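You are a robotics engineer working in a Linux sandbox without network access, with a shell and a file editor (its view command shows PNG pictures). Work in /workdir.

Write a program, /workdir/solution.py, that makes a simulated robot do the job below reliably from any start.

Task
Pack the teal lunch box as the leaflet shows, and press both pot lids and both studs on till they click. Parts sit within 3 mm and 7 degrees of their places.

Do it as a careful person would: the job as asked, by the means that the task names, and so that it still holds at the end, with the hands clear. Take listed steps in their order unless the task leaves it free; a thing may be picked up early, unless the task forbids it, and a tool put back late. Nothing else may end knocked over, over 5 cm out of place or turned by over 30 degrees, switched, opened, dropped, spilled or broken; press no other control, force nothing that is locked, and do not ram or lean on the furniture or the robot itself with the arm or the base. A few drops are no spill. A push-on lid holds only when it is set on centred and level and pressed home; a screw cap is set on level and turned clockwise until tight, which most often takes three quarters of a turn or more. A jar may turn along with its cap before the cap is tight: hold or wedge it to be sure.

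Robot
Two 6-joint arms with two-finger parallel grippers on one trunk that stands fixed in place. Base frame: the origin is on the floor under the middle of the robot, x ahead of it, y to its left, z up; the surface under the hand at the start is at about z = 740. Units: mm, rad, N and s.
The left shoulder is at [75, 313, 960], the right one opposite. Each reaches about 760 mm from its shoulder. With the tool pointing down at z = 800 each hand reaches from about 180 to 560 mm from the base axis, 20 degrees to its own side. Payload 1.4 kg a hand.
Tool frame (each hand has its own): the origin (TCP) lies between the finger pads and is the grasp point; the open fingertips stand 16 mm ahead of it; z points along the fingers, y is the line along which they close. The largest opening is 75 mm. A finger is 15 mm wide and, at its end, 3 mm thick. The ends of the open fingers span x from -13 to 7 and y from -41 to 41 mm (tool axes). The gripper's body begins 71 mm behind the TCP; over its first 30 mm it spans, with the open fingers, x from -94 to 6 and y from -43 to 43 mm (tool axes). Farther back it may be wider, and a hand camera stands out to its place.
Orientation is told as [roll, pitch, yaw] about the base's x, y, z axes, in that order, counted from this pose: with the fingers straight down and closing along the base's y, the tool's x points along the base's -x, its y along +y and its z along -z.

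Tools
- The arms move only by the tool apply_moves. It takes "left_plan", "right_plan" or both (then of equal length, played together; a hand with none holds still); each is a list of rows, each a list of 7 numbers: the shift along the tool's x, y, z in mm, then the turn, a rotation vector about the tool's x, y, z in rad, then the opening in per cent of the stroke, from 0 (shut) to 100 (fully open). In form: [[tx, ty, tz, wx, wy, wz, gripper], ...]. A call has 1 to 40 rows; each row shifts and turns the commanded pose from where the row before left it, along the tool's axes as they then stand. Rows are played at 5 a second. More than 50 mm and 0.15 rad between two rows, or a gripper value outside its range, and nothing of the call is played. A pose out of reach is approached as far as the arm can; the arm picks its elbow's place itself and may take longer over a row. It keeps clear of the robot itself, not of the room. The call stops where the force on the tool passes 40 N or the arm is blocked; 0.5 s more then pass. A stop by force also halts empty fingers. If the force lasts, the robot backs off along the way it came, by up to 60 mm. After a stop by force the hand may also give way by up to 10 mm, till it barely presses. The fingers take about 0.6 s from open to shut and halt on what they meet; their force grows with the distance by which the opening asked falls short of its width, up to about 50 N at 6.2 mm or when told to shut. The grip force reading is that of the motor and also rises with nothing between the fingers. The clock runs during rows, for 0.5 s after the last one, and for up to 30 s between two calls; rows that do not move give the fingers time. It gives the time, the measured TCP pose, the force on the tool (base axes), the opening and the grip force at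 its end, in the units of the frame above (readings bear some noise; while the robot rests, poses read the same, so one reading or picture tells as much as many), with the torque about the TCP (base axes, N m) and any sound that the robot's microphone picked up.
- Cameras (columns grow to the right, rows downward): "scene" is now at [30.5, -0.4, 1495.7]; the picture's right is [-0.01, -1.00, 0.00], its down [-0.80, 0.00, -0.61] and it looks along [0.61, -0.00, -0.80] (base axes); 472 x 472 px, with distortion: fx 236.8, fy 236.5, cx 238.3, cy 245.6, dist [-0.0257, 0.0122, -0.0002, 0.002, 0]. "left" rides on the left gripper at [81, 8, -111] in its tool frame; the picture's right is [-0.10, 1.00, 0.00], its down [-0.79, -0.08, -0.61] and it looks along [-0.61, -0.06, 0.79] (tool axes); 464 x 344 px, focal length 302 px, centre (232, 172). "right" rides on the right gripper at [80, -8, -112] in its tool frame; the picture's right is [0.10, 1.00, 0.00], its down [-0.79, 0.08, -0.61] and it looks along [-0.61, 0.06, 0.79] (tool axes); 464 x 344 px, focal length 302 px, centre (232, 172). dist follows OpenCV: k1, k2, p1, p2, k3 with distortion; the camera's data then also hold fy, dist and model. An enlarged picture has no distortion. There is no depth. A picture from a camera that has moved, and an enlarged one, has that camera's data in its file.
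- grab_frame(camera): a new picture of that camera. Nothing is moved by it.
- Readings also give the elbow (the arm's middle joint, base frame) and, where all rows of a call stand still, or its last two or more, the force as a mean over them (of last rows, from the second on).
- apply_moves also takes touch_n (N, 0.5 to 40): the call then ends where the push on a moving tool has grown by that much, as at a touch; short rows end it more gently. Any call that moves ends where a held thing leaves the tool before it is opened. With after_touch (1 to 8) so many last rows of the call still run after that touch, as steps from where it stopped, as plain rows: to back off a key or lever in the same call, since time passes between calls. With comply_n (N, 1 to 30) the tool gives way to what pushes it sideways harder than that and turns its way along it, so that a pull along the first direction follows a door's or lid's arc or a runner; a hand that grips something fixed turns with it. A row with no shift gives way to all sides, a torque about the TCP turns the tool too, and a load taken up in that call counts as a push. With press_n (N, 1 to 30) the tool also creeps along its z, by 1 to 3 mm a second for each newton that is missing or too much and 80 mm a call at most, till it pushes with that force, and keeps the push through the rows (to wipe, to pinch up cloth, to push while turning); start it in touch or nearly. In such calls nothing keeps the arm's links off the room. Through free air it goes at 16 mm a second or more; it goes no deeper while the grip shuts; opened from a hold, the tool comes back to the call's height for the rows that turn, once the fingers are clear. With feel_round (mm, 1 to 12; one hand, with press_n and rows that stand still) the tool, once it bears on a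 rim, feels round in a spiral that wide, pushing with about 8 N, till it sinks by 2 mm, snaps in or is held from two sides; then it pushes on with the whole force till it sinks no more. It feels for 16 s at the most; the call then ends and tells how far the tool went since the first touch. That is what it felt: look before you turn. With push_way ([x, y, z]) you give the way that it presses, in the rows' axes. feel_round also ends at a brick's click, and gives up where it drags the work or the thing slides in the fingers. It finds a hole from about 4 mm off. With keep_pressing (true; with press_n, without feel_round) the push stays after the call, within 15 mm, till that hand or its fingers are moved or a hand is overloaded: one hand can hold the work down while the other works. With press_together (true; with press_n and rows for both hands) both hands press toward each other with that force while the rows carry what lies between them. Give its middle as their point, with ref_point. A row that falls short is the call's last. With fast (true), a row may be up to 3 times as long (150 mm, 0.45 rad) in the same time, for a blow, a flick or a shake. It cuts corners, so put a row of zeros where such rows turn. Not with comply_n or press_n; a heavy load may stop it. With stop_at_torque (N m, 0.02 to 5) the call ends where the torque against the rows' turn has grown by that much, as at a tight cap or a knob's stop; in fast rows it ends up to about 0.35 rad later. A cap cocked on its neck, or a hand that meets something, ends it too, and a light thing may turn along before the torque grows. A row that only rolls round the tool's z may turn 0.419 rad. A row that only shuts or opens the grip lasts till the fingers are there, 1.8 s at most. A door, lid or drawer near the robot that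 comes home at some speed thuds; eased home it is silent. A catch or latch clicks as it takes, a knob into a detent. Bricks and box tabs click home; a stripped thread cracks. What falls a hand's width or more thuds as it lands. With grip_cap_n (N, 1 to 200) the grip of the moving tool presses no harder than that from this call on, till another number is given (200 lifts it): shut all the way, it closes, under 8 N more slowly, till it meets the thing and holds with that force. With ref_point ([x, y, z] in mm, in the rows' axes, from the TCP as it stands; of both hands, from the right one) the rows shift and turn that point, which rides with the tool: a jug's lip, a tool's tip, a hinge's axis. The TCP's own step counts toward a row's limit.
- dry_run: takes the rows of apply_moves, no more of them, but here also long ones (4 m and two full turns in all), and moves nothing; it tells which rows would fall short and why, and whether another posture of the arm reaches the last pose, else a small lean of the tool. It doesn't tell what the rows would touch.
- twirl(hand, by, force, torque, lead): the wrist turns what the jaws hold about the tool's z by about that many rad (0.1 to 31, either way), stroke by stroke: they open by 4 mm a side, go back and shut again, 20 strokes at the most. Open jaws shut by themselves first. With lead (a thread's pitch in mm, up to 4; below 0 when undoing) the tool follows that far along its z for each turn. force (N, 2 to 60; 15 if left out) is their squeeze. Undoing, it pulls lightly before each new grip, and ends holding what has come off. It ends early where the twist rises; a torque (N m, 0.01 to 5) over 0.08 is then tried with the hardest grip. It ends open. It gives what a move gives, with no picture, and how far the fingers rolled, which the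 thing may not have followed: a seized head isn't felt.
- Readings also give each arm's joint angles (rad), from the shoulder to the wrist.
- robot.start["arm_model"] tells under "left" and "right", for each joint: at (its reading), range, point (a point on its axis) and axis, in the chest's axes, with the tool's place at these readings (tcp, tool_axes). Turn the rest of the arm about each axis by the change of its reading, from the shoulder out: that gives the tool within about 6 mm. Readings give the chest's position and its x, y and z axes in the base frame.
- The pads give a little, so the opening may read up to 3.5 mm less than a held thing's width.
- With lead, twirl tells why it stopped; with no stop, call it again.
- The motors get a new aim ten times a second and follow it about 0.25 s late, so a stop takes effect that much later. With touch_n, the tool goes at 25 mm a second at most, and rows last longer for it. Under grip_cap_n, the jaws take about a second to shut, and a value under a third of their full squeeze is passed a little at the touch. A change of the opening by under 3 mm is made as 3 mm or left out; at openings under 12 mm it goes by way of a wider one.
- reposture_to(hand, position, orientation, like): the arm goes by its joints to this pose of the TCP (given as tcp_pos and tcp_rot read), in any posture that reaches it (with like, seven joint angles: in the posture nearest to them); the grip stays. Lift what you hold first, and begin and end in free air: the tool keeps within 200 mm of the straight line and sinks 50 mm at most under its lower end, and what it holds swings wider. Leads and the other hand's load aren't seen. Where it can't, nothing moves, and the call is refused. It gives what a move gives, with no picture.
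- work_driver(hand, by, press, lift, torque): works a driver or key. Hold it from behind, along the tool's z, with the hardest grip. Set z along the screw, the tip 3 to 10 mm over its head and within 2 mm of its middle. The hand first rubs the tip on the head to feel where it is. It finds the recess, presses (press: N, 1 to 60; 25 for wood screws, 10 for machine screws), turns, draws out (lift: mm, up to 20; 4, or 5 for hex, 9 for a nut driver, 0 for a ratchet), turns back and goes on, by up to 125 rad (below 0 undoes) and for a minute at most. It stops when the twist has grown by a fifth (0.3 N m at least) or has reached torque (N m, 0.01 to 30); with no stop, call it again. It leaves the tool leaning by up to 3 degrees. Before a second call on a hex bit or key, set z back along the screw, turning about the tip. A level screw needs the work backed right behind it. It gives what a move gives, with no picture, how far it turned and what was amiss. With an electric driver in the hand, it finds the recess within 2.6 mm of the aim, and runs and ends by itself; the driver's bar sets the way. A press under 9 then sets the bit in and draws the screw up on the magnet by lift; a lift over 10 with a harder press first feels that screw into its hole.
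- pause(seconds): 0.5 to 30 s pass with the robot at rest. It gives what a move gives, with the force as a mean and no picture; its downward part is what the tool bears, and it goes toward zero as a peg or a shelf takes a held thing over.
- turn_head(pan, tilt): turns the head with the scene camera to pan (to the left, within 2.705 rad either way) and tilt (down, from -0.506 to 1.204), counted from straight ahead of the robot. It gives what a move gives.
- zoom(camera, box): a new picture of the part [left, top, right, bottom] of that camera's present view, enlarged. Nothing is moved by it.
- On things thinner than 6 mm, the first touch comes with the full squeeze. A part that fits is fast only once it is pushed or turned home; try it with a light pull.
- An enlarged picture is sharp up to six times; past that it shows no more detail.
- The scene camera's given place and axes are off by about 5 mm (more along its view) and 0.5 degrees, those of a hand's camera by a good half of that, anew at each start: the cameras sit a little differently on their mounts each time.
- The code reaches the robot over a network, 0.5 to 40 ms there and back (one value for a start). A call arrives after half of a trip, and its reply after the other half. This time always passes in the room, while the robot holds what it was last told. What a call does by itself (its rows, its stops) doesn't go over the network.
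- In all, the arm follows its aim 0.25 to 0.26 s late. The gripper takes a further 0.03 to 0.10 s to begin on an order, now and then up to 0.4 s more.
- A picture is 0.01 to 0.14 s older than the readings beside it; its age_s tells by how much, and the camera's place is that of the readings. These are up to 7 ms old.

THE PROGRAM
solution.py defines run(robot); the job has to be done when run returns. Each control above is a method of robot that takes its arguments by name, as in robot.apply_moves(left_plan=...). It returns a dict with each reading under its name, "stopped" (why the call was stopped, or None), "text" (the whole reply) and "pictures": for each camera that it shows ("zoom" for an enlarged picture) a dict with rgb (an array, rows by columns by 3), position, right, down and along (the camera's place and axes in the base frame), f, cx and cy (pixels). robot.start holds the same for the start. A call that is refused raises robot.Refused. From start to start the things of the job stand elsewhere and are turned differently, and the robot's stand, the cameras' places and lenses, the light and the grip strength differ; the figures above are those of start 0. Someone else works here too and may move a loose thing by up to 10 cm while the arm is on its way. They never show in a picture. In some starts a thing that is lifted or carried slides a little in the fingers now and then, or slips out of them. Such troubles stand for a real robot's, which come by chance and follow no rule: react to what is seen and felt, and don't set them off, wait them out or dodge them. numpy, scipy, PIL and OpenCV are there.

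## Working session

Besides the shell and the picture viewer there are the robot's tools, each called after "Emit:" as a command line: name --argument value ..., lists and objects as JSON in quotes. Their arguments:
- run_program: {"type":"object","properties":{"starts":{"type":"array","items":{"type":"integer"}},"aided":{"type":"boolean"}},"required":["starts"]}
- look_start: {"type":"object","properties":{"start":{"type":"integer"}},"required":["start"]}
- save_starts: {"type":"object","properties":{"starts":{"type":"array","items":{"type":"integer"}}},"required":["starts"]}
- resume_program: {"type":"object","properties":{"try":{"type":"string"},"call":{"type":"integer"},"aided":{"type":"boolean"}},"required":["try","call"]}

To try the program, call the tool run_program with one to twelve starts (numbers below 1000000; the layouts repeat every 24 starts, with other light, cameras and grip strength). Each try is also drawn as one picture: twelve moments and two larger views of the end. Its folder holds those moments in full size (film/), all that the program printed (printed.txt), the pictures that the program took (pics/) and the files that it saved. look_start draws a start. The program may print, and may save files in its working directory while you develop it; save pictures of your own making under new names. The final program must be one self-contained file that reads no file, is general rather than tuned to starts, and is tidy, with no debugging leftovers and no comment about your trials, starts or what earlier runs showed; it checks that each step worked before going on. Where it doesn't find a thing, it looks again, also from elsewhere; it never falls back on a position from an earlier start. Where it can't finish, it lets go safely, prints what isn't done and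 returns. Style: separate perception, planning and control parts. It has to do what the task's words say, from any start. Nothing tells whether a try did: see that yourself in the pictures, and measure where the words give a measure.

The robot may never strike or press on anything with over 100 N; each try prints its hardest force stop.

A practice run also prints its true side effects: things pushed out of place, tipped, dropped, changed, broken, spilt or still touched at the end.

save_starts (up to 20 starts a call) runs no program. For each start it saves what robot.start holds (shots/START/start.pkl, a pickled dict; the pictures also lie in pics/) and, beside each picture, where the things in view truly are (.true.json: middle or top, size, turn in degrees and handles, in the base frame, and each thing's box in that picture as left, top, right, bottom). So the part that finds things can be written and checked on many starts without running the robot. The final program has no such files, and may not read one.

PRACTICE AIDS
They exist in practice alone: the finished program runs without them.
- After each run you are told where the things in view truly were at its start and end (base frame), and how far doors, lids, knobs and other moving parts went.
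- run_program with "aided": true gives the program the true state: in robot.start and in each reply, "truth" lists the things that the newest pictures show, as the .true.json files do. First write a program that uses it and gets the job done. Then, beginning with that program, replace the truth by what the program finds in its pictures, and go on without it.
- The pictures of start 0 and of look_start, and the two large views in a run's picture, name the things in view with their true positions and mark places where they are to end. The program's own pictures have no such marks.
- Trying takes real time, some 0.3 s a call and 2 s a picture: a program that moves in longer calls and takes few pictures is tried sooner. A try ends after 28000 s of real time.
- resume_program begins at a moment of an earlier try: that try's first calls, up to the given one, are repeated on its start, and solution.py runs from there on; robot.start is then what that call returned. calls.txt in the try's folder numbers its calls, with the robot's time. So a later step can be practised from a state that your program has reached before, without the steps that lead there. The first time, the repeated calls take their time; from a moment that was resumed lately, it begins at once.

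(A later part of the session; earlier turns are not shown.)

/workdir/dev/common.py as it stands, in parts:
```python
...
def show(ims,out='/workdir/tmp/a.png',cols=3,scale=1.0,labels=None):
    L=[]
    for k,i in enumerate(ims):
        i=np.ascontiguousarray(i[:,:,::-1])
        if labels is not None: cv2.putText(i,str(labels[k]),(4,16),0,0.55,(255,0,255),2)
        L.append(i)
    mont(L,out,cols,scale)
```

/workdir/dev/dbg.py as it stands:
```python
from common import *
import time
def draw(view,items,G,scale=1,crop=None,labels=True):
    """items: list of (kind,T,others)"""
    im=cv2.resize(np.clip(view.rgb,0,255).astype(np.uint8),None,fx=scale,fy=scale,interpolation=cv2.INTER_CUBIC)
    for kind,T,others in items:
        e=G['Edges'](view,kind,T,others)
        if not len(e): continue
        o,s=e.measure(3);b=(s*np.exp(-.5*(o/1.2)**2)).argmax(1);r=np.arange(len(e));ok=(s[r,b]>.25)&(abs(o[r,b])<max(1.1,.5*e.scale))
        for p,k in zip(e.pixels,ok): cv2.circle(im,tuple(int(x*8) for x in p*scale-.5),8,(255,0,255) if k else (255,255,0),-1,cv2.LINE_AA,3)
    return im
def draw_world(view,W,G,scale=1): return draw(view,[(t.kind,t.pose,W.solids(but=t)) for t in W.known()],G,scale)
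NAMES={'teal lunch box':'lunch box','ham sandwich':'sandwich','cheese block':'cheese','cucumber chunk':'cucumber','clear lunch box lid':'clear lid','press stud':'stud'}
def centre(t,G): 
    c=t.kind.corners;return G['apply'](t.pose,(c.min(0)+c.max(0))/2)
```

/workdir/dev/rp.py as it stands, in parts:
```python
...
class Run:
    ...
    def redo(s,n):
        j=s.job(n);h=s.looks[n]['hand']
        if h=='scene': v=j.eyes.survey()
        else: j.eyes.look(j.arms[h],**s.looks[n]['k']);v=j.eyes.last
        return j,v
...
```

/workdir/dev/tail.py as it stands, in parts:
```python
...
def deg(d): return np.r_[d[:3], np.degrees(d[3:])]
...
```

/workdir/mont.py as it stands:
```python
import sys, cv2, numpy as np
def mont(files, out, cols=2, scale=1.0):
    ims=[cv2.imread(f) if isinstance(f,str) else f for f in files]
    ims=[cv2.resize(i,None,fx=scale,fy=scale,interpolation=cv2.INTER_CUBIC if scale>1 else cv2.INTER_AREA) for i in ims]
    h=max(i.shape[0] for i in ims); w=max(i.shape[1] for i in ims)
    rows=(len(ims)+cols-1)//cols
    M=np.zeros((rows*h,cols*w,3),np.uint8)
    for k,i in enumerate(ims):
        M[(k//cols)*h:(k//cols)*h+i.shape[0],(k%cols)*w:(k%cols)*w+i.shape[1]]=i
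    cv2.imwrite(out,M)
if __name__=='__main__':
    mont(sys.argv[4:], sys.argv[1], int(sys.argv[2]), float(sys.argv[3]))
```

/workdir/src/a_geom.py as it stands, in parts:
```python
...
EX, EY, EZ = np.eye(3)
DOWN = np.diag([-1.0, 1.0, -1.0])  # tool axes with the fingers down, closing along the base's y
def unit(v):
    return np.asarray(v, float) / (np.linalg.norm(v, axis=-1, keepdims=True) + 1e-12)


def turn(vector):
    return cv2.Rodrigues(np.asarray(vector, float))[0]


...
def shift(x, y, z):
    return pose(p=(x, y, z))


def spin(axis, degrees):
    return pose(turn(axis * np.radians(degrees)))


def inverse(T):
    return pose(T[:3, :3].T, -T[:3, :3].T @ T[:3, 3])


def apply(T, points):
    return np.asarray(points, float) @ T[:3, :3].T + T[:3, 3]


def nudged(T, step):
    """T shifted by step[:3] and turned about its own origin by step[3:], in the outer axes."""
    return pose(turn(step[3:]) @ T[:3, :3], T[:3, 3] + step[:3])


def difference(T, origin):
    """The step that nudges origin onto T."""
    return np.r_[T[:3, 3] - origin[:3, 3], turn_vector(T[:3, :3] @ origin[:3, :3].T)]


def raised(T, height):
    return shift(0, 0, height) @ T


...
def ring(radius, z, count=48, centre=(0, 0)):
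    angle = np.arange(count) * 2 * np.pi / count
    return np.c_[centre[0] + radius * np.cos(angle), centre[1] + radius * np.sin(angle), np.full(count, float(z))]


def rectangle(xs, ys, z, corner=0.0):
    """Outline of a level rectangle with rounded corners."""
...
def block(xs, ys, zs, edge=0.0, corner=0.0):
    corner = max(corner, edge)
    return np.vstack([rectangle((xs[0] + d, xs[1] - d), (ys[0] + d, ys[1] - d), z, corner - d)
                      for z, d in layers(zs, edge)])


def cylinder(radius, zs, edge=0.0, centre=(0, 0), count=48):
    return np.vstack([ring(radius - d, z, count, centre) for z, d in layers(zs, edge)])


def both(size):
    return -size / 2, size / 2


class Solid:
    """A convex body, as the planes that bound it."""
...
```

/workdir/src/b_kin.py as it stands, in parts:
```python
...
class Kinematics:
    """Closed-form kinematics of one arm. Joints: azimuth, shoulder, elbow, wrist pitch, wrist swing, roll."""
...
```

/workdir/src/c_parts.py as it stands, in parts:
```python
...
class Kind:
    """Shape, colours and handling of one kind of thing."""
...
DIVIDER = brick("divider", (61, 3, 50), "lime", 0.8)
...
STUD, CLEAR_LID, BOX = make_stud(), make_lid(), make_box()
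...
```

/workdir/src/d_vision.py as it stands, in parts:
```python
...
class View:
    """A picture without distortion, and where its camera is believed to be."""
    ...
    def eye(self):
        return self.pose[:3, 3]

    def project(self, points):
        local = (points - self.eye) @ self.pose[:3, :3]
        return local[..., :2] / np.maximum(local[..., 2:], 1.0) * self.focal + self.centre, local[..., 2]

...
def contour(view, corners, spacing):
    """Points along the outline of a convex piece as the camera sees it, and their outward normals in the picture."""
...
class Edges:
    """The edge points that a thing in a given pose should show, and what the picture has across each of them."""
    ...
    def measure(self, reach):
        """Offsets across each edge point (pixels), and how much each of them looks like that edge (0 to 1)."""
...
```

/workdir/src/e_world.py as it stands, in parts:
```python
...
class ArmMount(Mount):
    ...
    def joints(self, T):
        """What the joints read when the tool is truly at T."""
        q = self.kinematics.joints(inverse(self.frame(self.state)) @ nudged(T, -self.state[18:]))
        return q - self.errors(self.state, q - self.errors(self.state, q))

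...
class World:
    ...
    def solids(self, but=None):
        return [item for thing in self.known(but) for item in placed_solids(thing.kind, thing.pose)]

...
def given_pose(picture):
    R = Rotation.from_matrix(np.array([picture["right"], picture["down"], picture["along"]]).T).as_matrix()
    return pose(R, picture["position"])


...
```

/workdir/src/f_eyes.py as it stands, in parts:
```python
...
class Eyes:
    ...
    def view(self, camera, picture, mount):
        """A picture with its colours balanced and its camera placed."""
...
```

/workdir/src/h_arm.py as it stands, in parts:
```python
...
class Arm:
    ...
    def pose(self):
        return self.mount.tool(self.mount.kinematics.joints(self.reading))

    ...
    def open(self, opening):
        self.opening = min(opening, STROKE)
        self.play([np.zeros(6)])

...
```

View /workdir/tmp/a.png

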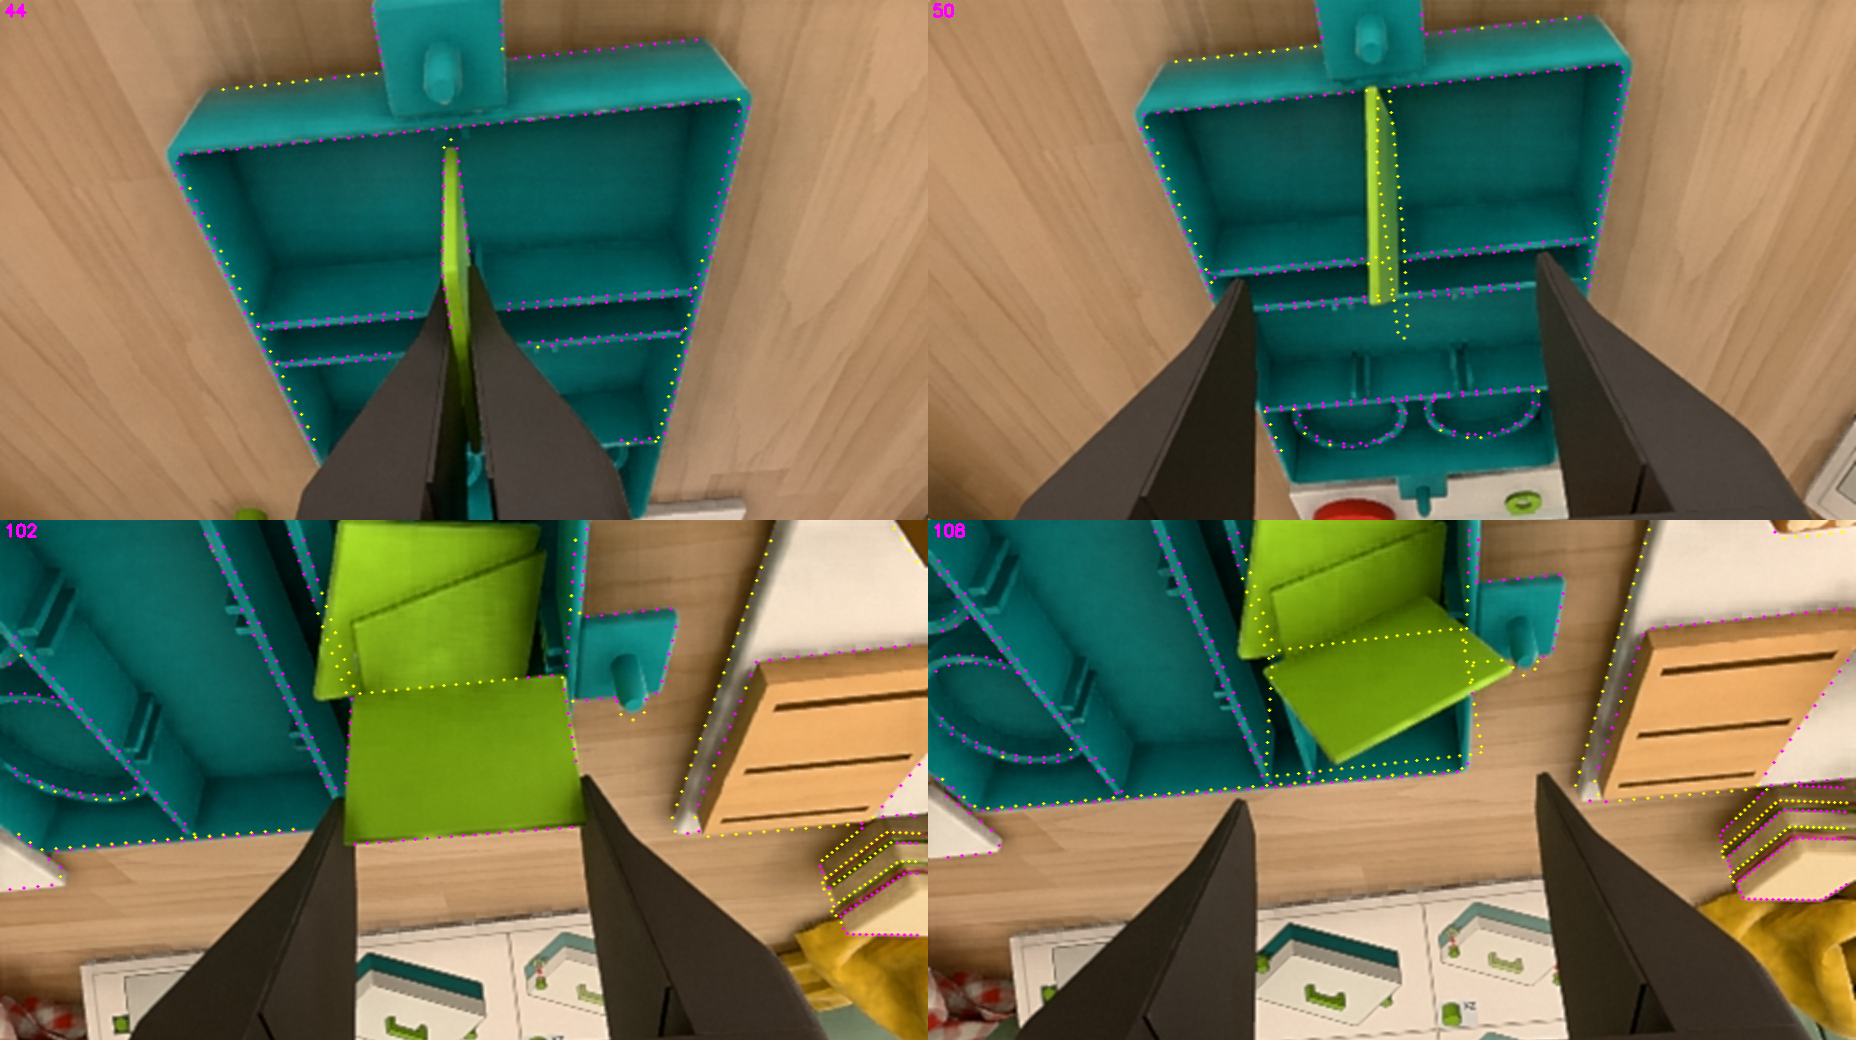

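```bash
cd /workdir/dev; python3 -c "
from common import *
for s in range(12):
    st=pickle.load(open(f'/workdir/shots/{s}/start.pkl','rb'))
    print(s,[(c[0],p['rgb'].shape[:2],p['f'],p['cx'],p['cy'],p.get('dist')) for c,p in st['pictures'].items() if c!='scene'])
L=pickle.load(open('/workdir/runs/011_start0/log.pkl','rb'))
print(L['calls'][25]['pictures'])
T={}
for c in L['calls']:
    for t in c.get('truth',[]): T[t['name']]=t
for t in T.values(): print(t['name'],t.get('size'),end='; ')
print(T['divider'])
"
```

```text
0 [('r', (344, 464), 301.5, 232.0, 172.0, None), ('l', (344, 464), 301.5, 232.0, 172.0, None)]
1 [('r', (344, 464), 301.5, 232.0, 172.0, None), ('l', (344, 464), 301.5, 232.0, 172.0, None)]
2 [('r', (344, 464), 301.5, 232.0, 172.0, None), ('l', (344, 464), 301.5, 232.0, 172.0, None)]
3 [('r', (344, 464), 301.5, 232.0, 172.0, None), ('l', (344, 464), 301.5, 232.0, 172.0, None)]
4 [('r', (344, 464), 301.5, 232.0, 172.0, None), ('l', (344, 464), 301.5, 232.0, 172.0, None)]
5 [('r', (344, 464), 301.5, 232.0, 172.0, None), ('l', (344, 464), 301.5, 232.0, 172.0, None)]
6 [('r', (344, 464), 301.5, 232.0, 172.0, None), ('l', (344, 464), 301.5, 232.0, 172.0, None)]
7 [('r', (344, 464), 301.5, 232.0, 172.0, None), ('l', (344, 464), 301.5, 232.0, 172.0, None)]
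8 [('r', (344, 464), 301.5, 232.0, 172.0, None), ('l', (344, 464), 301.5, 232.0, 172.0, None)]
9 [('r', (344, 464), 301.5, 232.0, 172.0, None), ('l', (344, 464), 301.5, 232.0, 172.0, None)]
10 [('r', (344, 464), 301.5, 232.0, 172.0, None), ('l', (344, 464), 301.5, 232.0, 172.0, None)]
11 [('r', (344, 464), 301.5, 232.0, 172.0, None), ('l', (344, 464), 301.5, 232.0, 172.0, None)]
{'left': {'position': array([563. , 396.8, 944.1]), 'right': array([ 0.99, -0.13, -0.06]), 'down': array([-0.06, -0.78,  0.63]), 'along': array([-0.13, -0.62, -0.78]), 'f': 301.5, 'cx': 232.0, 'cy': 172.0, 'age_s': 0.092}}
teal lunch box [270.0, 146.0, 50.0]; ice pack [138.0, 15.0, 50.0]; divider [61.0, 3.0, 50.0]; ham sandwich [52.0, 52.0, 46.0]; cheese block [48.0, 32.0, 44.0]; flapjack [48.0, 32.0, 43.0]; cucumber chunk [35.0, 35.0, 44.0]; red pot [52.0, 52.0, 42.0]; yellow pot [52.0, 52.0, 42.0]; clear lunch box lid [268.0, 146.0, 56.0]; red pot lid [58.0, 58.0, 12.0]; yellow pot lid [58.0, 58.0, 12.0]; press stud [21.0, 21.0, 20.0]; {'name': 'divider', 'centre': [486.0, 105.0, 769.0], 'size': [61.0, 3.0, 50.0], 'yaw': -93.0, 'tilt': 0, 'foot_top_z': [744.0, 794.0]}
```

```bash
cd /workdir/dev; export OMP_NUM_THREADS=1 OPENBLAS_NUM_THREADS=1; cat > ba.py <<'E'
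from rp import *
from scipy.sparse import lil_matrix
P0=dict(L=108.65,W=73,z0=0,rim=31.3,Li=105.95,Wi=70.3,p1=-41.9,p2=-22.9,p3=42.1,pt=1.4,pz=29.5,tx=135,tw=13.7,tz0=25.9,tz1=31.3,px=122.1,pr=3.8,ptop=50,cx=74.7,cy=35,ro=30,ri=26.5,rz=12.8,cor=6,rimi=31.3)
def outl(p):
    o=[(block(both(2*p['L']),both(2*p['W']),(p['z0'],p['rim']),1.5,p['cor']),'teal','outer'),(rectangle(both(2*p['Li']),both(2*p['Wi']),p['rimi'],1.0),'teal','dark')]
    for x in (p['p1'],p['p2'],p['p3']): o.append((rectangle((x-p['pt'],x+p['pt']),both(142),p['pz']),'teal','bright'))
    for w in(-1,1):
        o+=[(block(sorted((w*107.6,w*p['tx'])),both(2*p['tw']),(p['tz0'],p['tz1']),1.0,1.5),'teal','outer'),(np.vstack([cylinder(p['pr'],(p['tz1'],p['ptop']-2),centre=(w*p['px'],0),count=16),ring(p['pr']-1,p['ptop'],16,(w*p['px'],0))]),'teal','outer'),
            (ring(p['ro'],p['rz'],centre=(p['cx'],w*p['cy'])),'teal','bright'),(ring(p['ri'],p['rz'],centre=(p['cx'],w*p['cy'])),'teal','dark')]
    return o
def sdist(view,corners,pix):
    u,_=view.project(corners);h=u[cv2.convexHull(np.float32(u),returnPoints=False).ravel()];s=np.roll(h,-1,0)-h;k=np.linalg.norm(s,axis=1)>1e-6;h,s=h[k],s[k];n=unit(s[:,::-1]*(1,-1))
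    return ((pix[:,None]-h)*n).sum(2).max(1)
V=[]
for name,ns in (('011_start0',(13,15,17,20,22,24,26,35,40,56,69,77,89,101,111,113,138)),('011_start3',(16,18,20,23,25,27,38,44,52,90,102))):
    R=Run(name)
    for n in ns: j,v=R.redo(n);v.pose=inverse(j.world.box.pose)@v.pose;B=inverse(j.world.box.pose);V.append((v,[(B@T,s,c) for T,s,c in j.world.solids(but=j.world.box)]))
p=dict(P0);free=[k for k in p if k not in('tx','z0','rimi')]
for it,wd in enumerate((2.5,1.5,1.0)):
    O=outl(p);M=[]
    for v,oth in V:
        m=[]
        for i,o in enumerate(O):
            K=Kind('b',BOX.size,'teal');K.solids=[(Solid(s.corners*(1,1,1)),c) for s,c in BOX.solids] if 0 else BOX.solids;K.outlines=[o]
            try: e=Edges(v,K,np.eye(4),oth)
            except Exception: continue
            if len(e)<1: continue
            off,sc=e.measure(4);b=(sc*np.exp(-.5*(off/wd)**2)).argmax(1);r=np.arange(len(e));ok=(sc[r,b]>.3)&(abs(off[r,b])<1.5*wd)
            if ok.any(): m.append((i,(e.pixels+e.normals*off[r,b][:,None])[ok]))
        M.append(m)
    def res(x,split=False):
        q={**p,**dict(zip(free,x))};q['rimi']=q['rim'];O=outl(q);out=[]
        for k,((v,_),m) in enumerate(zip(V,M)):
            u=View(None,v.focal,v.centre,nudged(v.pose,x[len(free)+6*k:][:6]*(1,1,1,.005,.005,.005)));out.append(np.concatenate([sdist(u,O[i][0],px) for i,px in m]))
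        return out if split else np.concatenate(out+[(x[:len(free)]-[P0[k] for k in free])*.3])
    x=np.r_[[p[k] for k in free],np.zeros(6*len(V))];L=[len(a) for a in res(x,True)];S=lil_matrix((sum(L)+len(free),len(x)));S[:,:len(free)]=1
    for k,a in enumerate(np.cumsum([0]+L[:-1])): S[a:a+L[k],len(free)+6*k:len(free)+6*k+6]=1
    r0=res(x);s=least_squares(res,x,jac_sparsity=S,loss='cauchy',f_scale=.4,diff_step=None,max_nfev=25);p.update(zip(free,s.x));p['rimi']=p['rim']
    for k,(v,_) in enumerate(V): v.pose=nudged(v.pose,s.x[len(free)+6*k:][:6]*(1,1,1,.005,.005,.005))
    print(len(r0),np.median(abs(r0)).round(3),np.median(abs(s.fun)).round(3),{k:round(float(a),1) for k,a in p.items()})
ims=[]
for k in (12,27):
    v=V[k][0];im=cv2.resize(np.clip(v.rgb*1.3,0,255).astype(np.uint8),None,fx=4,fy=4,interpolation=cv2.INTER_CUBIC)
    for c,_,st in outl(p):
        for u in v.project(contour(v,c,4)[0])[0]: cv2.circle(im,tuple(int(a*8) for a in u*4-.5),8,(255,0,255),-1,cv2.LINE_AA,3)
    ims.append(im[:760])
show(ims,cols=1)
E
time python3 ba.py
```

```text
7676 0.255 0.202 {'L': 108.9, 'W': 73.0, 'z0': 0.0, 'rim': 31.3, 'Li': 105.8, 'Wi': 70.4, 'p1': -41.9, 'p2': -23.0, 'p3': 42.1, 'pt': 1.4, 'pz': 29.7, 'tx': 135.0, 'tw': 13.7, 'tz0': 26.0, 'tz1': 31.3, 'px': 122.1, 'pr': 3.7, 'ptop': 50.0, 'cx': 74.8, 'cy': 35.1, 'ro': 30.3, 'ri': 26.4, 'rz': 12.8, 'cor': 6.0, 'rimi': 31.3}
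7412 0.188 0.182 {'L': 108.9, 'W': 73.0, 'z0': 0.0, 'rim': 31.3, 'Li': 105.8, 'Wi': 70.4, 'p1': -41.9, 'p2': -23.0, 'p3': 42.1, 'pt': 1.4, 'pz': 29.7, 'tx': 135.0, 'tw': 13.7, 'tz0': 26.1, 'tz1': 31.2, 'px': 122.2, 'pr': 3.7, 'ptop': 50.0, 'cx': 74.8, 'cy': 35.1, 'ro': 30.3, 'ri': 26.4, 'rz': 12.9, 'cor': 6.0, 'rimi': 31.3}
7194 0.173 0.172 {'L': 109.0, 'W': 73.0, 'z0': 0.0, 'rim': 31.2, 'Li': 105.7, 'Wi': 70.4, 'p1': -41.9, 'p2': -23.0, 'p3': 42.1, 'pt': 1.4, 'pz': 29.7, 'tx': 135.0, 'tw': 13.8, 'tz0': 26.1, 'tz1': 31.2, 'px': 122.2, 'pr': 3.7, 'ptop': 49.9, 'cx': 74.8, 'cy': 35.1, 'ro': 30.3, 'ri': 26.4, 'rz': 12.9, 'cor': 6.0, 'rimi': 31.2}
real	0m46.487s
user	0m46.240s
sys	0m0.133s
```

View /workdir/tmp/a.png

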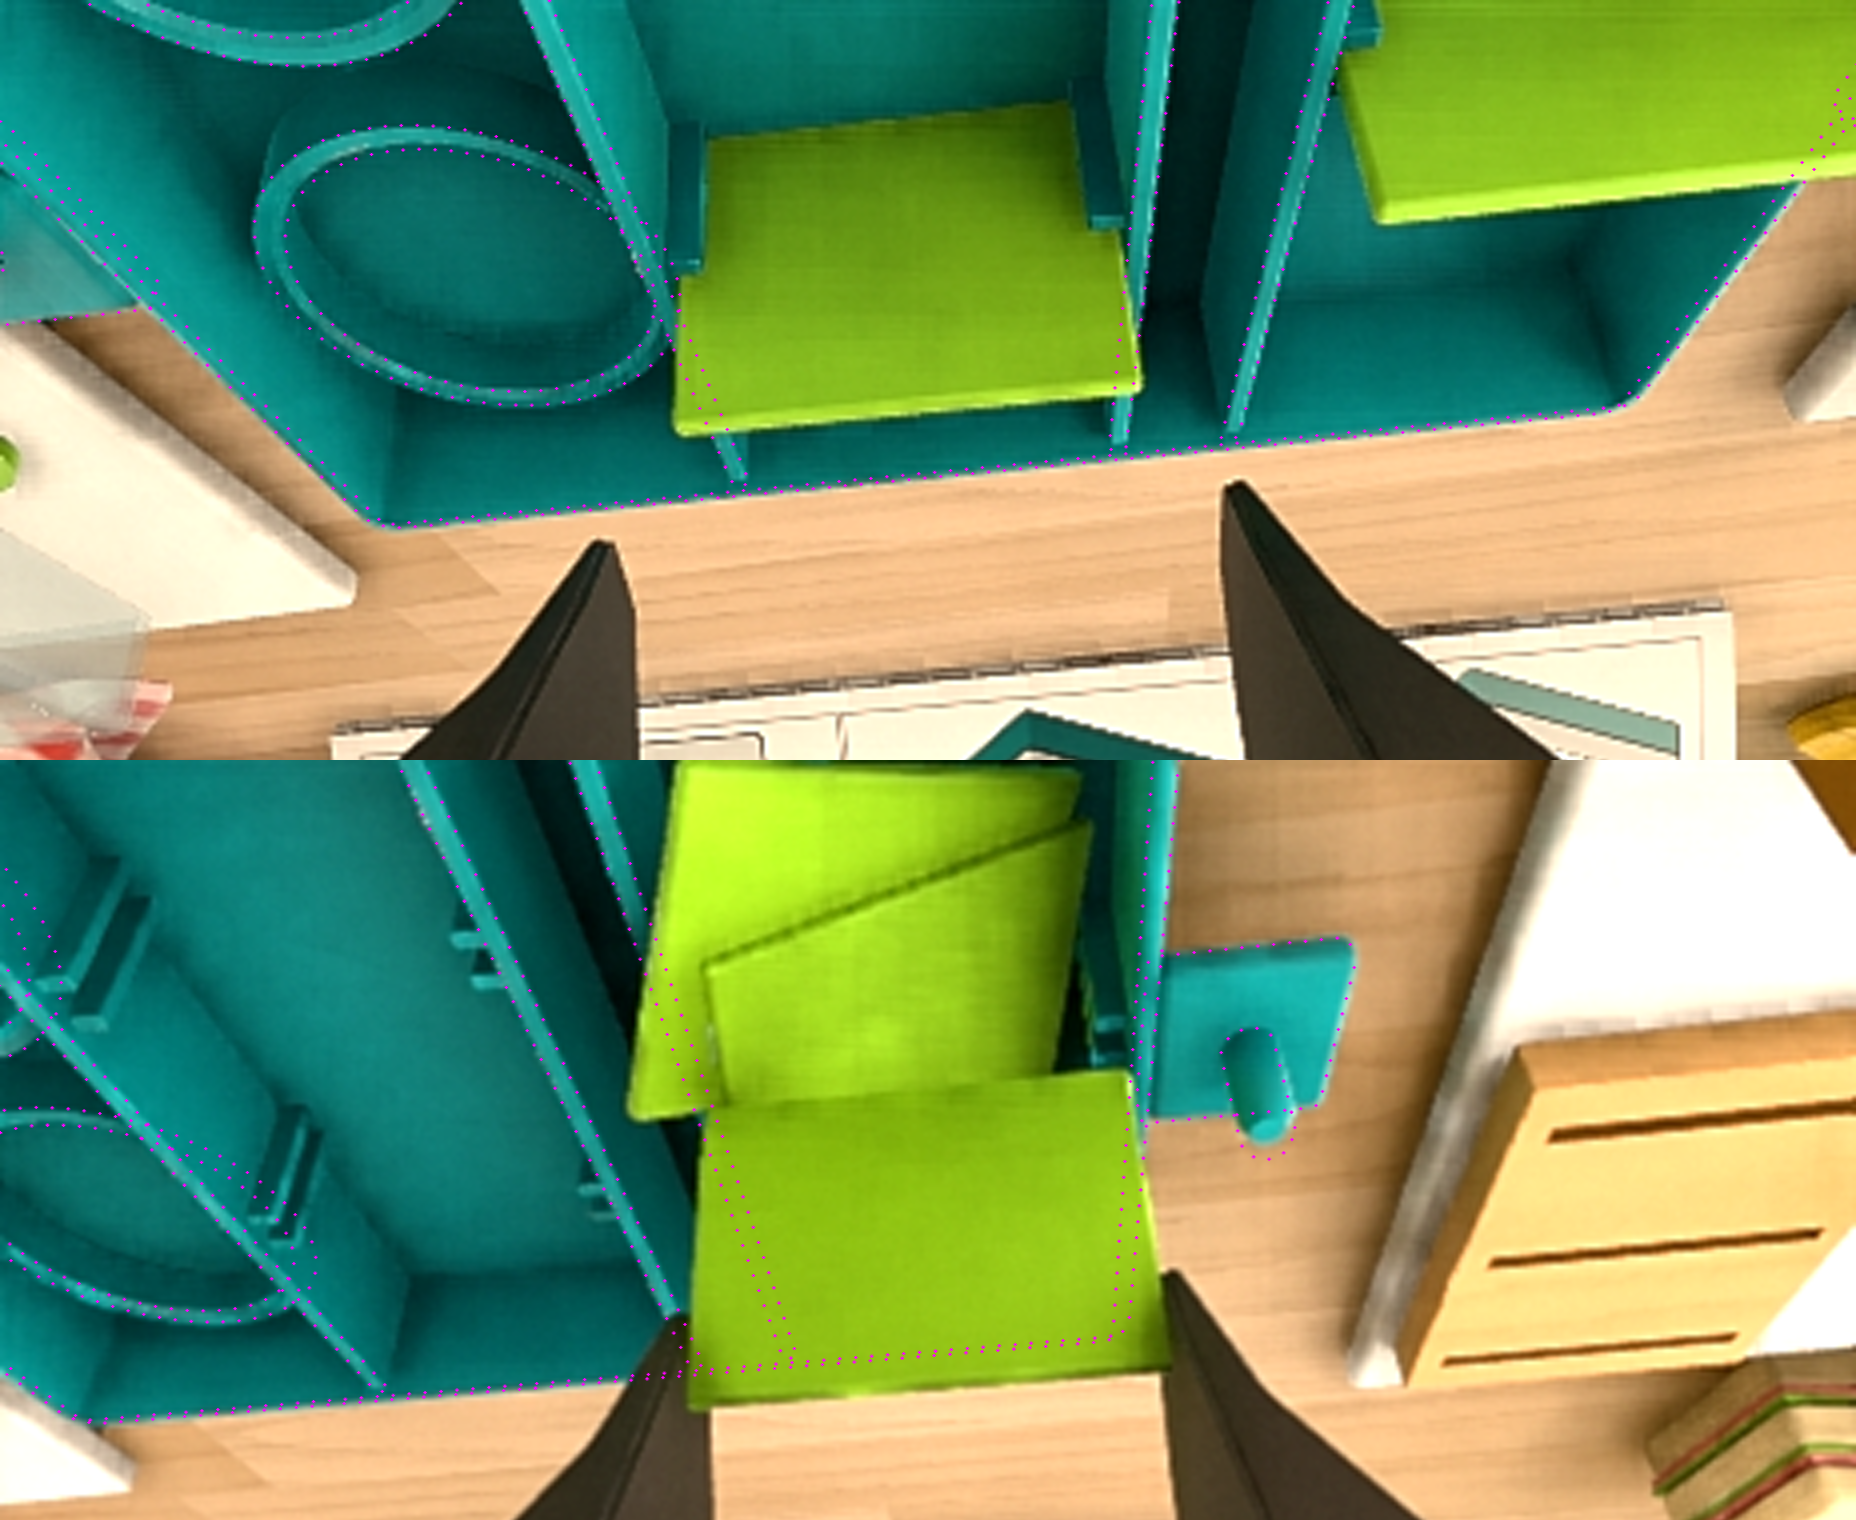

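```bash
cd /workdir/dev; export OMP_NUM_THREADS=1 OPENBLAS_NUM_THREADS=1; python3 - <<'E'
s=open('ba.py').read()
s=s.replace("z0=0,rim=31.3","z0=0,be=5.5,te=1.0,rim=34").replace("pz=29.5","pz=32.2").replace("tz0=25.9,tz1=31.3","tz0=28.6,tz1=34").replace("rz=12.8","rz=15.6").replace("rimi=31.3","rimi=34")
s=s.replace("block(both(2*p['L']),both(2*p['W']),(p['z0'],p['rim']),1.5,p['cor'])","np.vstack([block(both(2*p['L']),both(2*p['W']),(0,22),p['be'],max(p['cor'],p['be'])),block(both(2*p['L']),both(2*p['W']),(15,p['rim']),p['te'],p['cor'])])")
s=s.replace("B=inverse(j.world.box.pose);V.append","v.pose=raised(v.pose,2.7);B=raised(inverse(j.world.box.pose),2.7);V.append")
s=s.replace("K.solids=[(Solid(s.corners*(1,1,1)),c) for s,c in BOX.solids] if 0 else BOX.solids","K.solids=SOL")
s=s.replace("V=[]\n","V=[];SOL=[(Solid(s.corners+(0,0,2.7)),c) for s,c in BOX.solids[1:]]\n").replace("('tx','z0','rimi')","('tx','z0','rimi','ptop')")
a=s.index("    r0=res(x);s=least");b=s.index("p.update(zip")
s=s[:a]+'''    r0=res(x);S=S.toarray();nf=len(free)
    for _ in range(5):
        r=res(x);J=np.zeros(S.shape)
        for i in range(nf): d=np.zeros(len(x));d[i]=.02;J[:,i]=(res(x+d)-r)/.02
        for i in range(6): d=np.zeros(len(x));d[nf+i::6]=.02;J[:,nf+i::6]=((res(x+d)-r)/.02)[:,None]*S[:,nf+i::6];J[-nf:,nf+i::6]=0
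        w=1/(1+(r/.4)**2);w[-nf:]=1;x=x-np.linalg.solve(J.T@(J*w[:,None])+1e-6*np.eye(len(x)),J.T@(w*r))
    class s: pass
    s.x,s.fun=x,res(x);'''+s[b:]
s=s[:s.index("ims=[]")]
open('ba.py','w').write(s)
E
time python3 ba.py
```

```text
7661 0.267 0.187 {'L': 108.7, 'W': 72.7, 'z0': 0.0, 'be': 6.3, 'te': 0.5, 'rim': 35.8, 'Li': 105.8, 'Wi': 70.5, 'p1': -42.0, 'p2': -23.1, 'p3': 42.1, 'pt': 1.4, 'pz': 34.4, 'tx': 135.0, 'tw': 13.8, 'tz0': 30.9, 'tz1': 35.9, 'px': 122.4, 'pr': 4.0, 'ptop': 50.0, 'cx': 74.8, 'cy': 35.1, 'ro': 30.3, 'ri': 26.5, 'rz': 17.5, 'cor': 5.5, 'rimi': 35.8}
7255 0.176 0.172 {'L': 108.9, 'W': 72.9, 'z0': 0.0, 'be': 6.9, 'te': 1.1, 'rim': 35.1, 'Li': 105.7, 'Wi': 70.5, 'p1': -42.1, 'p2': -23.1, 'p3': 42.1, 'pt': 1.4, 'pz': 33.7, 'tx': 135.0, 'tw': 13.8, 'tz0': 30.7, 'tz1': 35.2, 'px': 122.3, 'pr': 3.9, 'ptop': 50.0, 'cx': 74.8, 'cy': 35.1, 'ro': 30.4, 'ri': 26.4, 'rz': 16.8, 'cor': 5.6, 'rimi': 35.1}
7109 0.165 0.167 {'L': 108.9, 'W': 72.9, 'z0': 0.0, 'be': 7.3, 'te': 1.2, 'rim': 35.3, 'Li': 105.7, 'Wi': 70.4, 'p1': -42.1, 'p2': -23.1, 'p3': 42.0, 'pt': 1.4, 'pz': 33.8, 'tx': 135.0, 'tw': 13.8, 'tz0': 30.6, 'tz1': 35.3, 'px': 122.3, 'pr': 4.0, 'ptop': 50.0, 'cx': 74.7, 'cy': 35.1, 'ro': 30.4, 'ri': 26.4, 'rz': 17.0, 'cor': 5.9, 'rimi': 35.3}
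real	0m17.536s
user	0m17.392s
sys	0m0.104s
```

```bash
cd /workdir/dev; export OMP_NUM_THREADS=1 OPENBLAS_NUM_THREADS=1; python3 - <<'E'
s=open('ba.py').read()
s=s.replace("z0=0,be=5.5,te=1.0,rim=34","z0=0,be=6.5,te=1.0,ax=-74.5,ay=0,az=29,at=0,bx=9.5,by=24,bz=29,bt=0,pc=1,rim=34").replace("ring(p['pr']-1","ring(p['pr']-p['pc']")
s=s.replace("    return o\n","    return o+[(apply(shift(p[k+'x'],p[k+'y'],p[k+'z'])@spin(EX,p[k+'t']),DIVIDER.corners),'lime','outer') for k in 'ab']\n")
s=s.replace("for v,oth in V:\n","for kv,(v,oth) in enumerate(V):\n").replace("            K=Kind('b'","            if o[1]=='lime' and not (9 if i==len(O)-2 else 12)<=kv<=16: continue\n            K=Kind('b'").replace("e=Edges(v,K,np.eye(4),oth)","e=Edges(v,K,np.eye(4),oth if o[1]!='lime' else [a for a in oth if np.linalg.norm(a[0][:3,3]-o[0].mean(0))>8])")
s=s.replace("('tx','z0','rimi','ptop')","('tx','z0','rimi','rim')").replace("[P0[k] for k in free])*.3","[P0[k] for k in free])*.1")
open('ba.py','w').write(s)
E
time python3 ba.py | tail -2
```

```text
7469 0.169 0.166 {'L': 109.2, 'W': 73.2, 'z0': 0.0, 'be': 7.6, 'te': 1.5, 'ax': -74.6, 'ay': -0.5, 'az': 29.5, 'at': 2.2, 'bx': 9.5, 'by': 24.4, 'bz': 29.3, 'bt': -0.1, 'pc': 2.5, 'rim': 34.0, 'Li': 105.9, 'Wi': 70.6, 'p1': -42.2, 'p2': -23.1, 'p3': 42.1, 'pt': 1.4, 'pz': 32.6, 'tx': 135.0, 'tw': 13.8, 'tz0': 29.0, 'tz1': 34.1, 'px': 122.7, 'pr': 3.9, 'ptop': 49.4, 'cx': 74.9, 'cy': 35.1, 'ro': 30.4, 'ri': 26.5, 'rz': 15.6, 'cor': 6.6, 'rimi': 34.0}
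7422 0.165 0.164 {'L': 109.3, 'W': 73.3, 'z0': 0.0, 'be': 9.9, 'te': 1.5, 'ax': -74.7, 'ay': -0.5, 'az': 29.6, 'at': 2.2, 'bx': 9.5, 'by': 24.4, 'bz': 29.3, 'bt': -0.2, 'pc': 1.0, 'rim': 34.0, 'Li': 105.9, 'Wi': 70.6, 'p1': -42.2, 'p2': -23.2, 'p3': 42.1, 'pt': 1.4, 'pz': 32.6, 'tx': 135.0, 'tw': 13.8, 'tz0': 29.0, 'tz1': 34.1, 'px': 122.8, 'pr': 3.9, 'ptop': 49.4, 'cx': 74.9, 'cy': 35.2, 'ro': 30.5, 'ri': 26.5, 'rz': 15.6, 'cor': 6.6, 'rimi': 34.0}
real	0m19.820s
user	0m19.675s
sys	0m0.100s
```

```bash
cd /workdir/dev; export OMP_NUM_THREADS=1 OPENBLAS_NUM_THREADS=1; cat > jn.py <<'E'
from rp import *
def rd(c,h): return pose(Rotation.from_euler('xyz',c[h+'_tcp_rot']).as_matrix()@DOWN,c[h+'_tcp_pos'])
if __name__=='__main__':
  R=Run('011_start0');K=Kinematics('left');E=R.looks[26]['state']['arms']['left']['given_eye'];A=[];B=[];prev=None
  np.set_printoptions(formatter={'float':lambda x:'%5.1f'%x})
  cmd=None
  for n,c in R.calls.items():
    if c['call']=='apply_moves' and 'left_plan' in c['kw']:
        T=rd(c,'left');q=np.delete(c['left_joint angles'],2);
        if prev is None: print(q,K.joints(T));cmd=rd(R.looks[26]['state']['start'],'left')
        for r in c['kw']['left_plan']: cmd=cmd@pose(turn(r[3:6]),r[:3])
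        if 'press_n' in c['kw']: cmd=None or T
        A.append(K.joints(T)*1e3-q*1e3*np.array([1,1,1,1,1,1]))
        if 35<=n<=50 or 69<=n<=84: print(n,len(c['kw']['left_plan']),'cmd',(K.joints(cmd)-K.joints(pc))*1e3,'got',(K.joints(T)-K.joints(prev))*1e3,'lag',(K.joints(cmd)-K.joints(T))*1e3,cmd[:3,3]-pc[:3,3],T[:3,3]-prev[:3,3])
        prev=T;pc=cmd
    if c['call']=='grab_frame' and 'left' in c['pictures']: B.append(deg(difference(given_pose(c['pictures']['left'])@inverse(E),prev)))
  np.set_printoptions(formatter={'float':lambda x:'%5.2f'%x});print(np.std(A,0),np.std(B,0))
E
python3 jn.py
```

```text
[  0.4   1.0   0.8   1.3   1.6  -0.1] [ -0.4   1.0   0.8   1.3   0.0   0.1]
36 1 cmd [  0.6  -3.6  31.9 -33.5   4.6   3.9] got [  1.8   0.8  23.1 -24.2   5.9   1.2] lag [ -1.2  -3.0  12.1 -13.0   1.6  -3.7] [ -0.9  -0.3  -6.1] [ -0.9   0.0  -5.8]
37 2 cmd [ -1.3  13.3  37.6 -55.2  -1.3   2.6] got [ -2.9   8.1  48.6 -66.7  -0.5  -2.1] lag [  0.4   2.1   1.1  -1.5   0.8   1.0] [ -0.2  -0.4 -15.4] [  0.1  -1.3 -15.8]
38 1 cmd [  1.7   4.3  -9.5  10.8  -0.8   4.7] got [  3.2  10.8 -15.5  11.7   0.3   2.4] lag [ -1.1  -4.3   7.0  -2.4  -0.3   3.4] [ -0.3   1.0   0.4] [  0.5   1.4  -1.1]
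39 1 cmd [ -1.5  -6.5   5.9  -0.8  -1.1   2.4] got [ -2.3  -1.6   1.3   0.5  -1.2   2.7] lag [ -0.4  -9.1  11.6  -3.7  -0.3   3.1] [ -0.8  -0.4   1.5] [ -0.6  -0.8   0.4]
41 1 cmd [  1.7  -3.4   0.0   1.7  -2.6  -1.8] got [  2.9  -0.8   2.0  -1.1  -0.2   2.9] lag [ -1.6 -11.7   9.6  -0.9  -2.7  -1.6] [  0.4   1.2   1.4] [  0.0   1.4  -0.1]
42 1 cmd [ -1.2  -2.6  -2.0   2.8  -2.4  -4.7] got [ -3.3 -10.5  11.0  -4.2  -6.1  -1.7] lag [  0.5  -3.8  -3.4   6.2   1.1  -4.6] [  0.4  -0.2   1.5] [ -0.9  -0.4   1.8]
43 1 cmd [  2.1   7.9 -12.9   7.0   3.7  -2.9] got [  1.5   2.3 -13.9   9.4   2.1  -4.4] lag [  1.1   1.8  -2.4   3.8   2.7  -3.2] [  1.3   0.2  -0.3] [  1.9   0.1   2.4]
44 1 cmd [  0.6   5.5   1.0  -2.4   1.6   1.4] got [  1.2   1.1   3.9  -0.9  -1.8   1.1] lag [  0.5   6.2  -5.3   2.2   6.1  -2.8] [ -0.6   0.1  -2.7] [ -1.0   1.0  -1.5]
45 1 cmd [ -0.6   4.5  -3.0  -1.5   3.4   0.3] got [  0.2  14.4 -21.1  11.2   7.3   0.8] lag [ -0.3  -3.7  12.8 -10.5   2.2  -3.3] [  0.4  -0.9  -1.2] [  1.3  -1.3  -1.1]
46 1 cmd [ -0.8  -9.8  17.8 -12.6  -3.9  -0.5] got [ -0.7 -10.9  30.9 -19.9  -1.9  -0.9] lag [ -0.4  -2.5  -0.3  -3.2   0.3  -2.9] [ -0.9   0.4  -0.1] [ -2.9   0.4  -2.6]
48 1 cmd [  4.6  -3.5  -3.4  -0.2   6.2   2.2] got [  6.6  -0.8  -7.4   0.9   4.4   1.8] lag [ -2.4  -5.3   3.6  -4.3   2.0  -2.5] [  1.9   0.9   2.7] [  2.7   2.0   2.3]
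49 1 cmd [ -2.0  -2.6   3.8  -1.0   1.7   0.4] got [ -3.2  -3.3   4.2  -0.9   0.0  -0.2] lag [ -1.2  -4.6   3.3  -4.5   3.7  -1.8] [ -0.8  -1.1   0.4] [ -0.9  -1.4   0.5]
70 1 cmd [  7.5  -3.0  33.0 -41.4  25.0  20.5] got [  6.7  -0.2  25.0 -33.8  16.0  15.6] lag [  6.9 -28.2 -13.4   7.4  45.5 -13.6] [  0.1   0.6  -6.2] [  0.5   1.3  -5.6]
71 1 cmd [  0.4   9.1  21.5 -32.7   8.8   4.9] got [  1.0  -0.5  29.6 -40.7   6.3   2.6] lag [  6.3 -18.7 -21.5  15.4  47.9 -11.3] [ -0.5  -0.9  -9.0] [  0.0  -0.5  -6.2]
72 1 cmd [  0.0   9.6  -8.3   8.0   2.8   3.4] got [  2.7  11.6 -13.4   6.1   9.7   5.4] lag [  3.7 -20.7 -16.4  17.3  41.0 -13.3] [ -0.6  -0.1  -2.8] [  1.1  -0.5  -2.2]
73 1 cmd [ -2.4  -2.2   5.3   2.0  -6.9  -2.0] got [ -4.9   3.4  -2.6   6.6  -6.7  -0.1] lag [  6.1 -26.3  -8.5  12.7  40.8 -15.3] [ -1.7   0.6  -0.6] [ -1.6  -0.8  -1.2]
74 1 cmd [  2.5  -5.3   7.9  -4.6  -0.1  -2.2] got [  3.7   1.9   0.3   3.2  -0.2  -0.2] lag [  5.0 -33.5  -0.9   4.9  40.9 -17.4] [ -0.1   1.4   0.5] [ -0.3   2.2  -1.2]
75 1 cmd [ -1.0  -7.4   7.5  -7.8  -0.1  -2.2] got [ -0.5  -8.4  12.0  -6.1   1.0   1.7] lag [  4.5 -32.4  -5.4   3.2  39.8 -21.3] [  0.2  -0.7   1.9] [ -1.3   0.2   0.9]
76 1 cmd [ -0.6   1.1  -4.5  -1.7  -1.1  -3.9] got [  0.6  -6.2   5.1  -9.4   0.2  -4.2] lag [  3.3 -25.1 -15.1  10.9  38.5 -20.9] [  1.5  -1.0   1.0] [  1.4  -0.5   2.1]
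78 1 cmd [ -1.6  13.3 -21.5  13.1   0.3  -0.3] got [ -0.0   9.5 -25.6  13.5  -1.7  -1.4] lag [  1.7 -21.2 -11.0  10.5  40.5 -19.8] [  1.5  -1.6  -0.9] [  3.5  -1.3   2.2]
79 1 cmd [ -1.8   3.7   4.5  -0.6   2.0   1.0] got [ -3.9   2.6   7.2  -1.7  -2.3  -0.2] lag [  3.9 -20.1 -13.7  11.6  44.8 -18.6] [ -2.0  -0.4  -3.2] [ -2.7  -0.6  -3.3]
81 1 cmd [ -0.2   0.5  -0.8   2.0   5.8   1.8] got [  0.7   4.4  -9.5   7.3   3.1   0.4] lag [  2.9 -24.0  -5.0   6.3  47.4 -17.1] [ -0.7  -0.8  -0.2] [  0.6  -0.4   0.2]
82 1 cmd [ -1.0  -3.9   8.8  -5.3   2.6   1.3] got [ -0.6   2.0  -2.5   3.4   4.0   3.6] lag [  2.5 -29.9   6.2  -2.4  46.1 -19.3] [ -1.3  -0.4  -0.4] [ -0.6  -0.6  -0.5]
84 3 cmd [ -2.2  38.0  10.9 -16.7 -45.1  18.8] got [  0.4   8.1  17.1 -19.1   0.9  -0.5] lag [  0.0   0.0   0.0   0.0   0.0   0.0] [ -1.9   8.7 -20.5] [ -2.0   0.9  -7.9]
[702.73  1.08  1.94  1.55 448.03 2047.71] [ 0.35  0.33  0.17  0.05  0.05  0.04]
```

```bash
cd /workdir/dev; export OMP_NUM_THREADS=1 OPENBLAS_NUM_THREADS=1; cat > jn2.py <<'E'
from jn import *
def jq(c,h): q=np.delete(c[h+'_joint angles'],2);return np.array([-q[0],q[1],q[2],q[3],q[4]-np.pi/2,-q[5]])
R=Run('011_start0');K=Kinematics('left');E=R.looks[26]['state']['arms']['left']['given_eye'];A=[];B=[];C=[];prev=None
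np.set_printoptions(formatter={'float':lambda x:'%5.1f'%x})
for n,c in R.calls.items():
    if c['call']=='apply_moves' and 'left_plan' in c['kw']:
        T=rd(c,'left');q=jq(c,'left');cmd=T if prev is None else prev
        for r in c['kw']['left_plan']: cmd=cmd@pose(turn(r[3:6]),r[:3])
        A.append(np.r_[(K.joints(T)-q)*1e3,(K.joints(T)[4]+q[4])*1e3])
        if 41<=n<=49 or 75<=n<=82: print(n,'cmd',(K.joints(cmd)-K.joints(prev))*1e3,'got',(K.joints(T)-K.joints(prev))*1e3,'q',(q-pq)*1e3,c['time'])
        prev=T;pq=q
    if c['call']=='grab_frame' and 'left' in c['pictures']: P=given_pose(c['pictures']['left'])@inverse(E);B.append((K.joints(P)-q)*1e3);C.append((K.joints(P)-K.joints(T))*1e3)
np.set_printoptions(formatter={'float':lambda x:'%5.2f'%x});print(np.mean(A,0),np.std(A,0));print('pic-q',np.mean(B,0),np.std(B,0));print('pic-tcp',np.std(C,0))
E
python3 jn2.py
```

```text
41 cmd [  1.7  -3.4   0.1   1.7  -2.6  -1.8] got [  2.9  -0.8   2.0  -1.1  -0.2   2.9] q [  4.0  -2.0   1.0   0.0   0.0   2.0] 66.9
42 cmd [ -1.2  -2.6  -1.9   2.8  -2.4  -4.7] got [ -3.3 -10.5  11.0  -4.2  -6.1  -1.7] q [ -4.0  -9.0   9.0  -4.0   7.0  -2.0] 67.6
43 cmd [  2.1   7.9 -12.9   7.0   3.7  -3.0] got [  1.5   2.3 -13.9   9.4   2.1  -4.4] q [  0.0   4.0 -16.0  11.0  -2.0  -4.0] 68.3
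44 cmd [  0.6   5.6   0.9  -2.4   1.6   1.4] got [  1.2   1.1   3.9  -0.9  -1.8   1.1] q [  2.0  -2.0   9.0  -4.0   0.0   0.0] 69.1
45 cmd [ -0.6   4.5  -3.0  -1.5   3.4   0.3] got [  0.2  14.4 -21.1  11.2   7.3   0.8] q [  0.0  14.0 -21.0  11.0  -5.0   2.0] 69.8
46 cmd [ -0.8  -9.9  18.1 -12.7  -3.9  -0.4] got [ -0.7 -10.9  30.9 -19.9  -1.9  -0.9] q [  0.0  -9.0  28.0 -18.0   0.0   0.0] 70.5
48 cmd [  4.6  -3.5  -3.5  -0.1   6.2   2.2] got [  6.6  -0.8  -7.4   0.9   4.4   1.8] q [  7.0  -2.0  -7.0   0.0  -4.0   2.0] 71.3
49 cmd [ -2.0  -2.6   3.8  -1.0   1.7   0.4] got [ -3.2  -3.3   4.2  -0.9   0.0  -0.2] q [ -3.0  -1.0   2.0   0.0   0.0   0.0] 72.1
75 cmd [ -1.2  -7.3   7.6  -7.8   0.0  -2.0] got [ -0.5  -8.4  12.0  -6.1   1.0   1.7] q [  0.0  -5.0   9.0  -2.0   0.0   0.0] 113.5
76 cmd [ -0.7   1.1  -4.5  -1.7  -1.0  -3.7] got [  0.6  -6.2   5.1  -9.4   0.2  -4.2] q [  0.0  -7.0   4.0 -11.0   0.0  -6.0] 114.2
78 cmd [ -1.5  13.3 -21.2  13.0   0.2  -0.5] got [ -0.0   9.5 -25.6  13.5  -1.7  -1.4] q [  0.0   8.0 -21.0  11.0   0.0   0.0] 115.1
79 cmd [ -1.5   3.8   4.4  -0.5   2.0   0.9] got [ -3.9   2.6   7.2  -1.7  -2.3  -0.2] q [ -3.0   4.0   5.0  -2.0   2.0   0.0] 115.8
81 cmd [ -0.2   0.5  -0.8   2.1   5.7   1.7] got [  0.7   4.4  -9.5   7.3   3.1   0.4] q [  0.0   3.0 -11.0   9.0  -2.0   0.0] 116.6
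82 cmd [ -0.9  -3.8   8.7  -5.2   2.6   1.4] got [ -0.6   2.0  -2.5   3.4   4.0   3.6] q [  0.0   2.0   0.0   2.0  -5.0   4.0] 117.4
[ 0.02  0.15 -0.40  0.25 -194.77  0.20 -0.06] [ 0.58  1.08  1.94  1.55 448.03  0.80  0.89]
pic-q [ 0.02 -1.31  2.81 -2.41 -297.67  1.15] [ 0.76  0.92  1.53  1.29 502.07  0.50]
pic-tcp [ 0.60  1.25  2.55  1.93  1.13  0.77]
```

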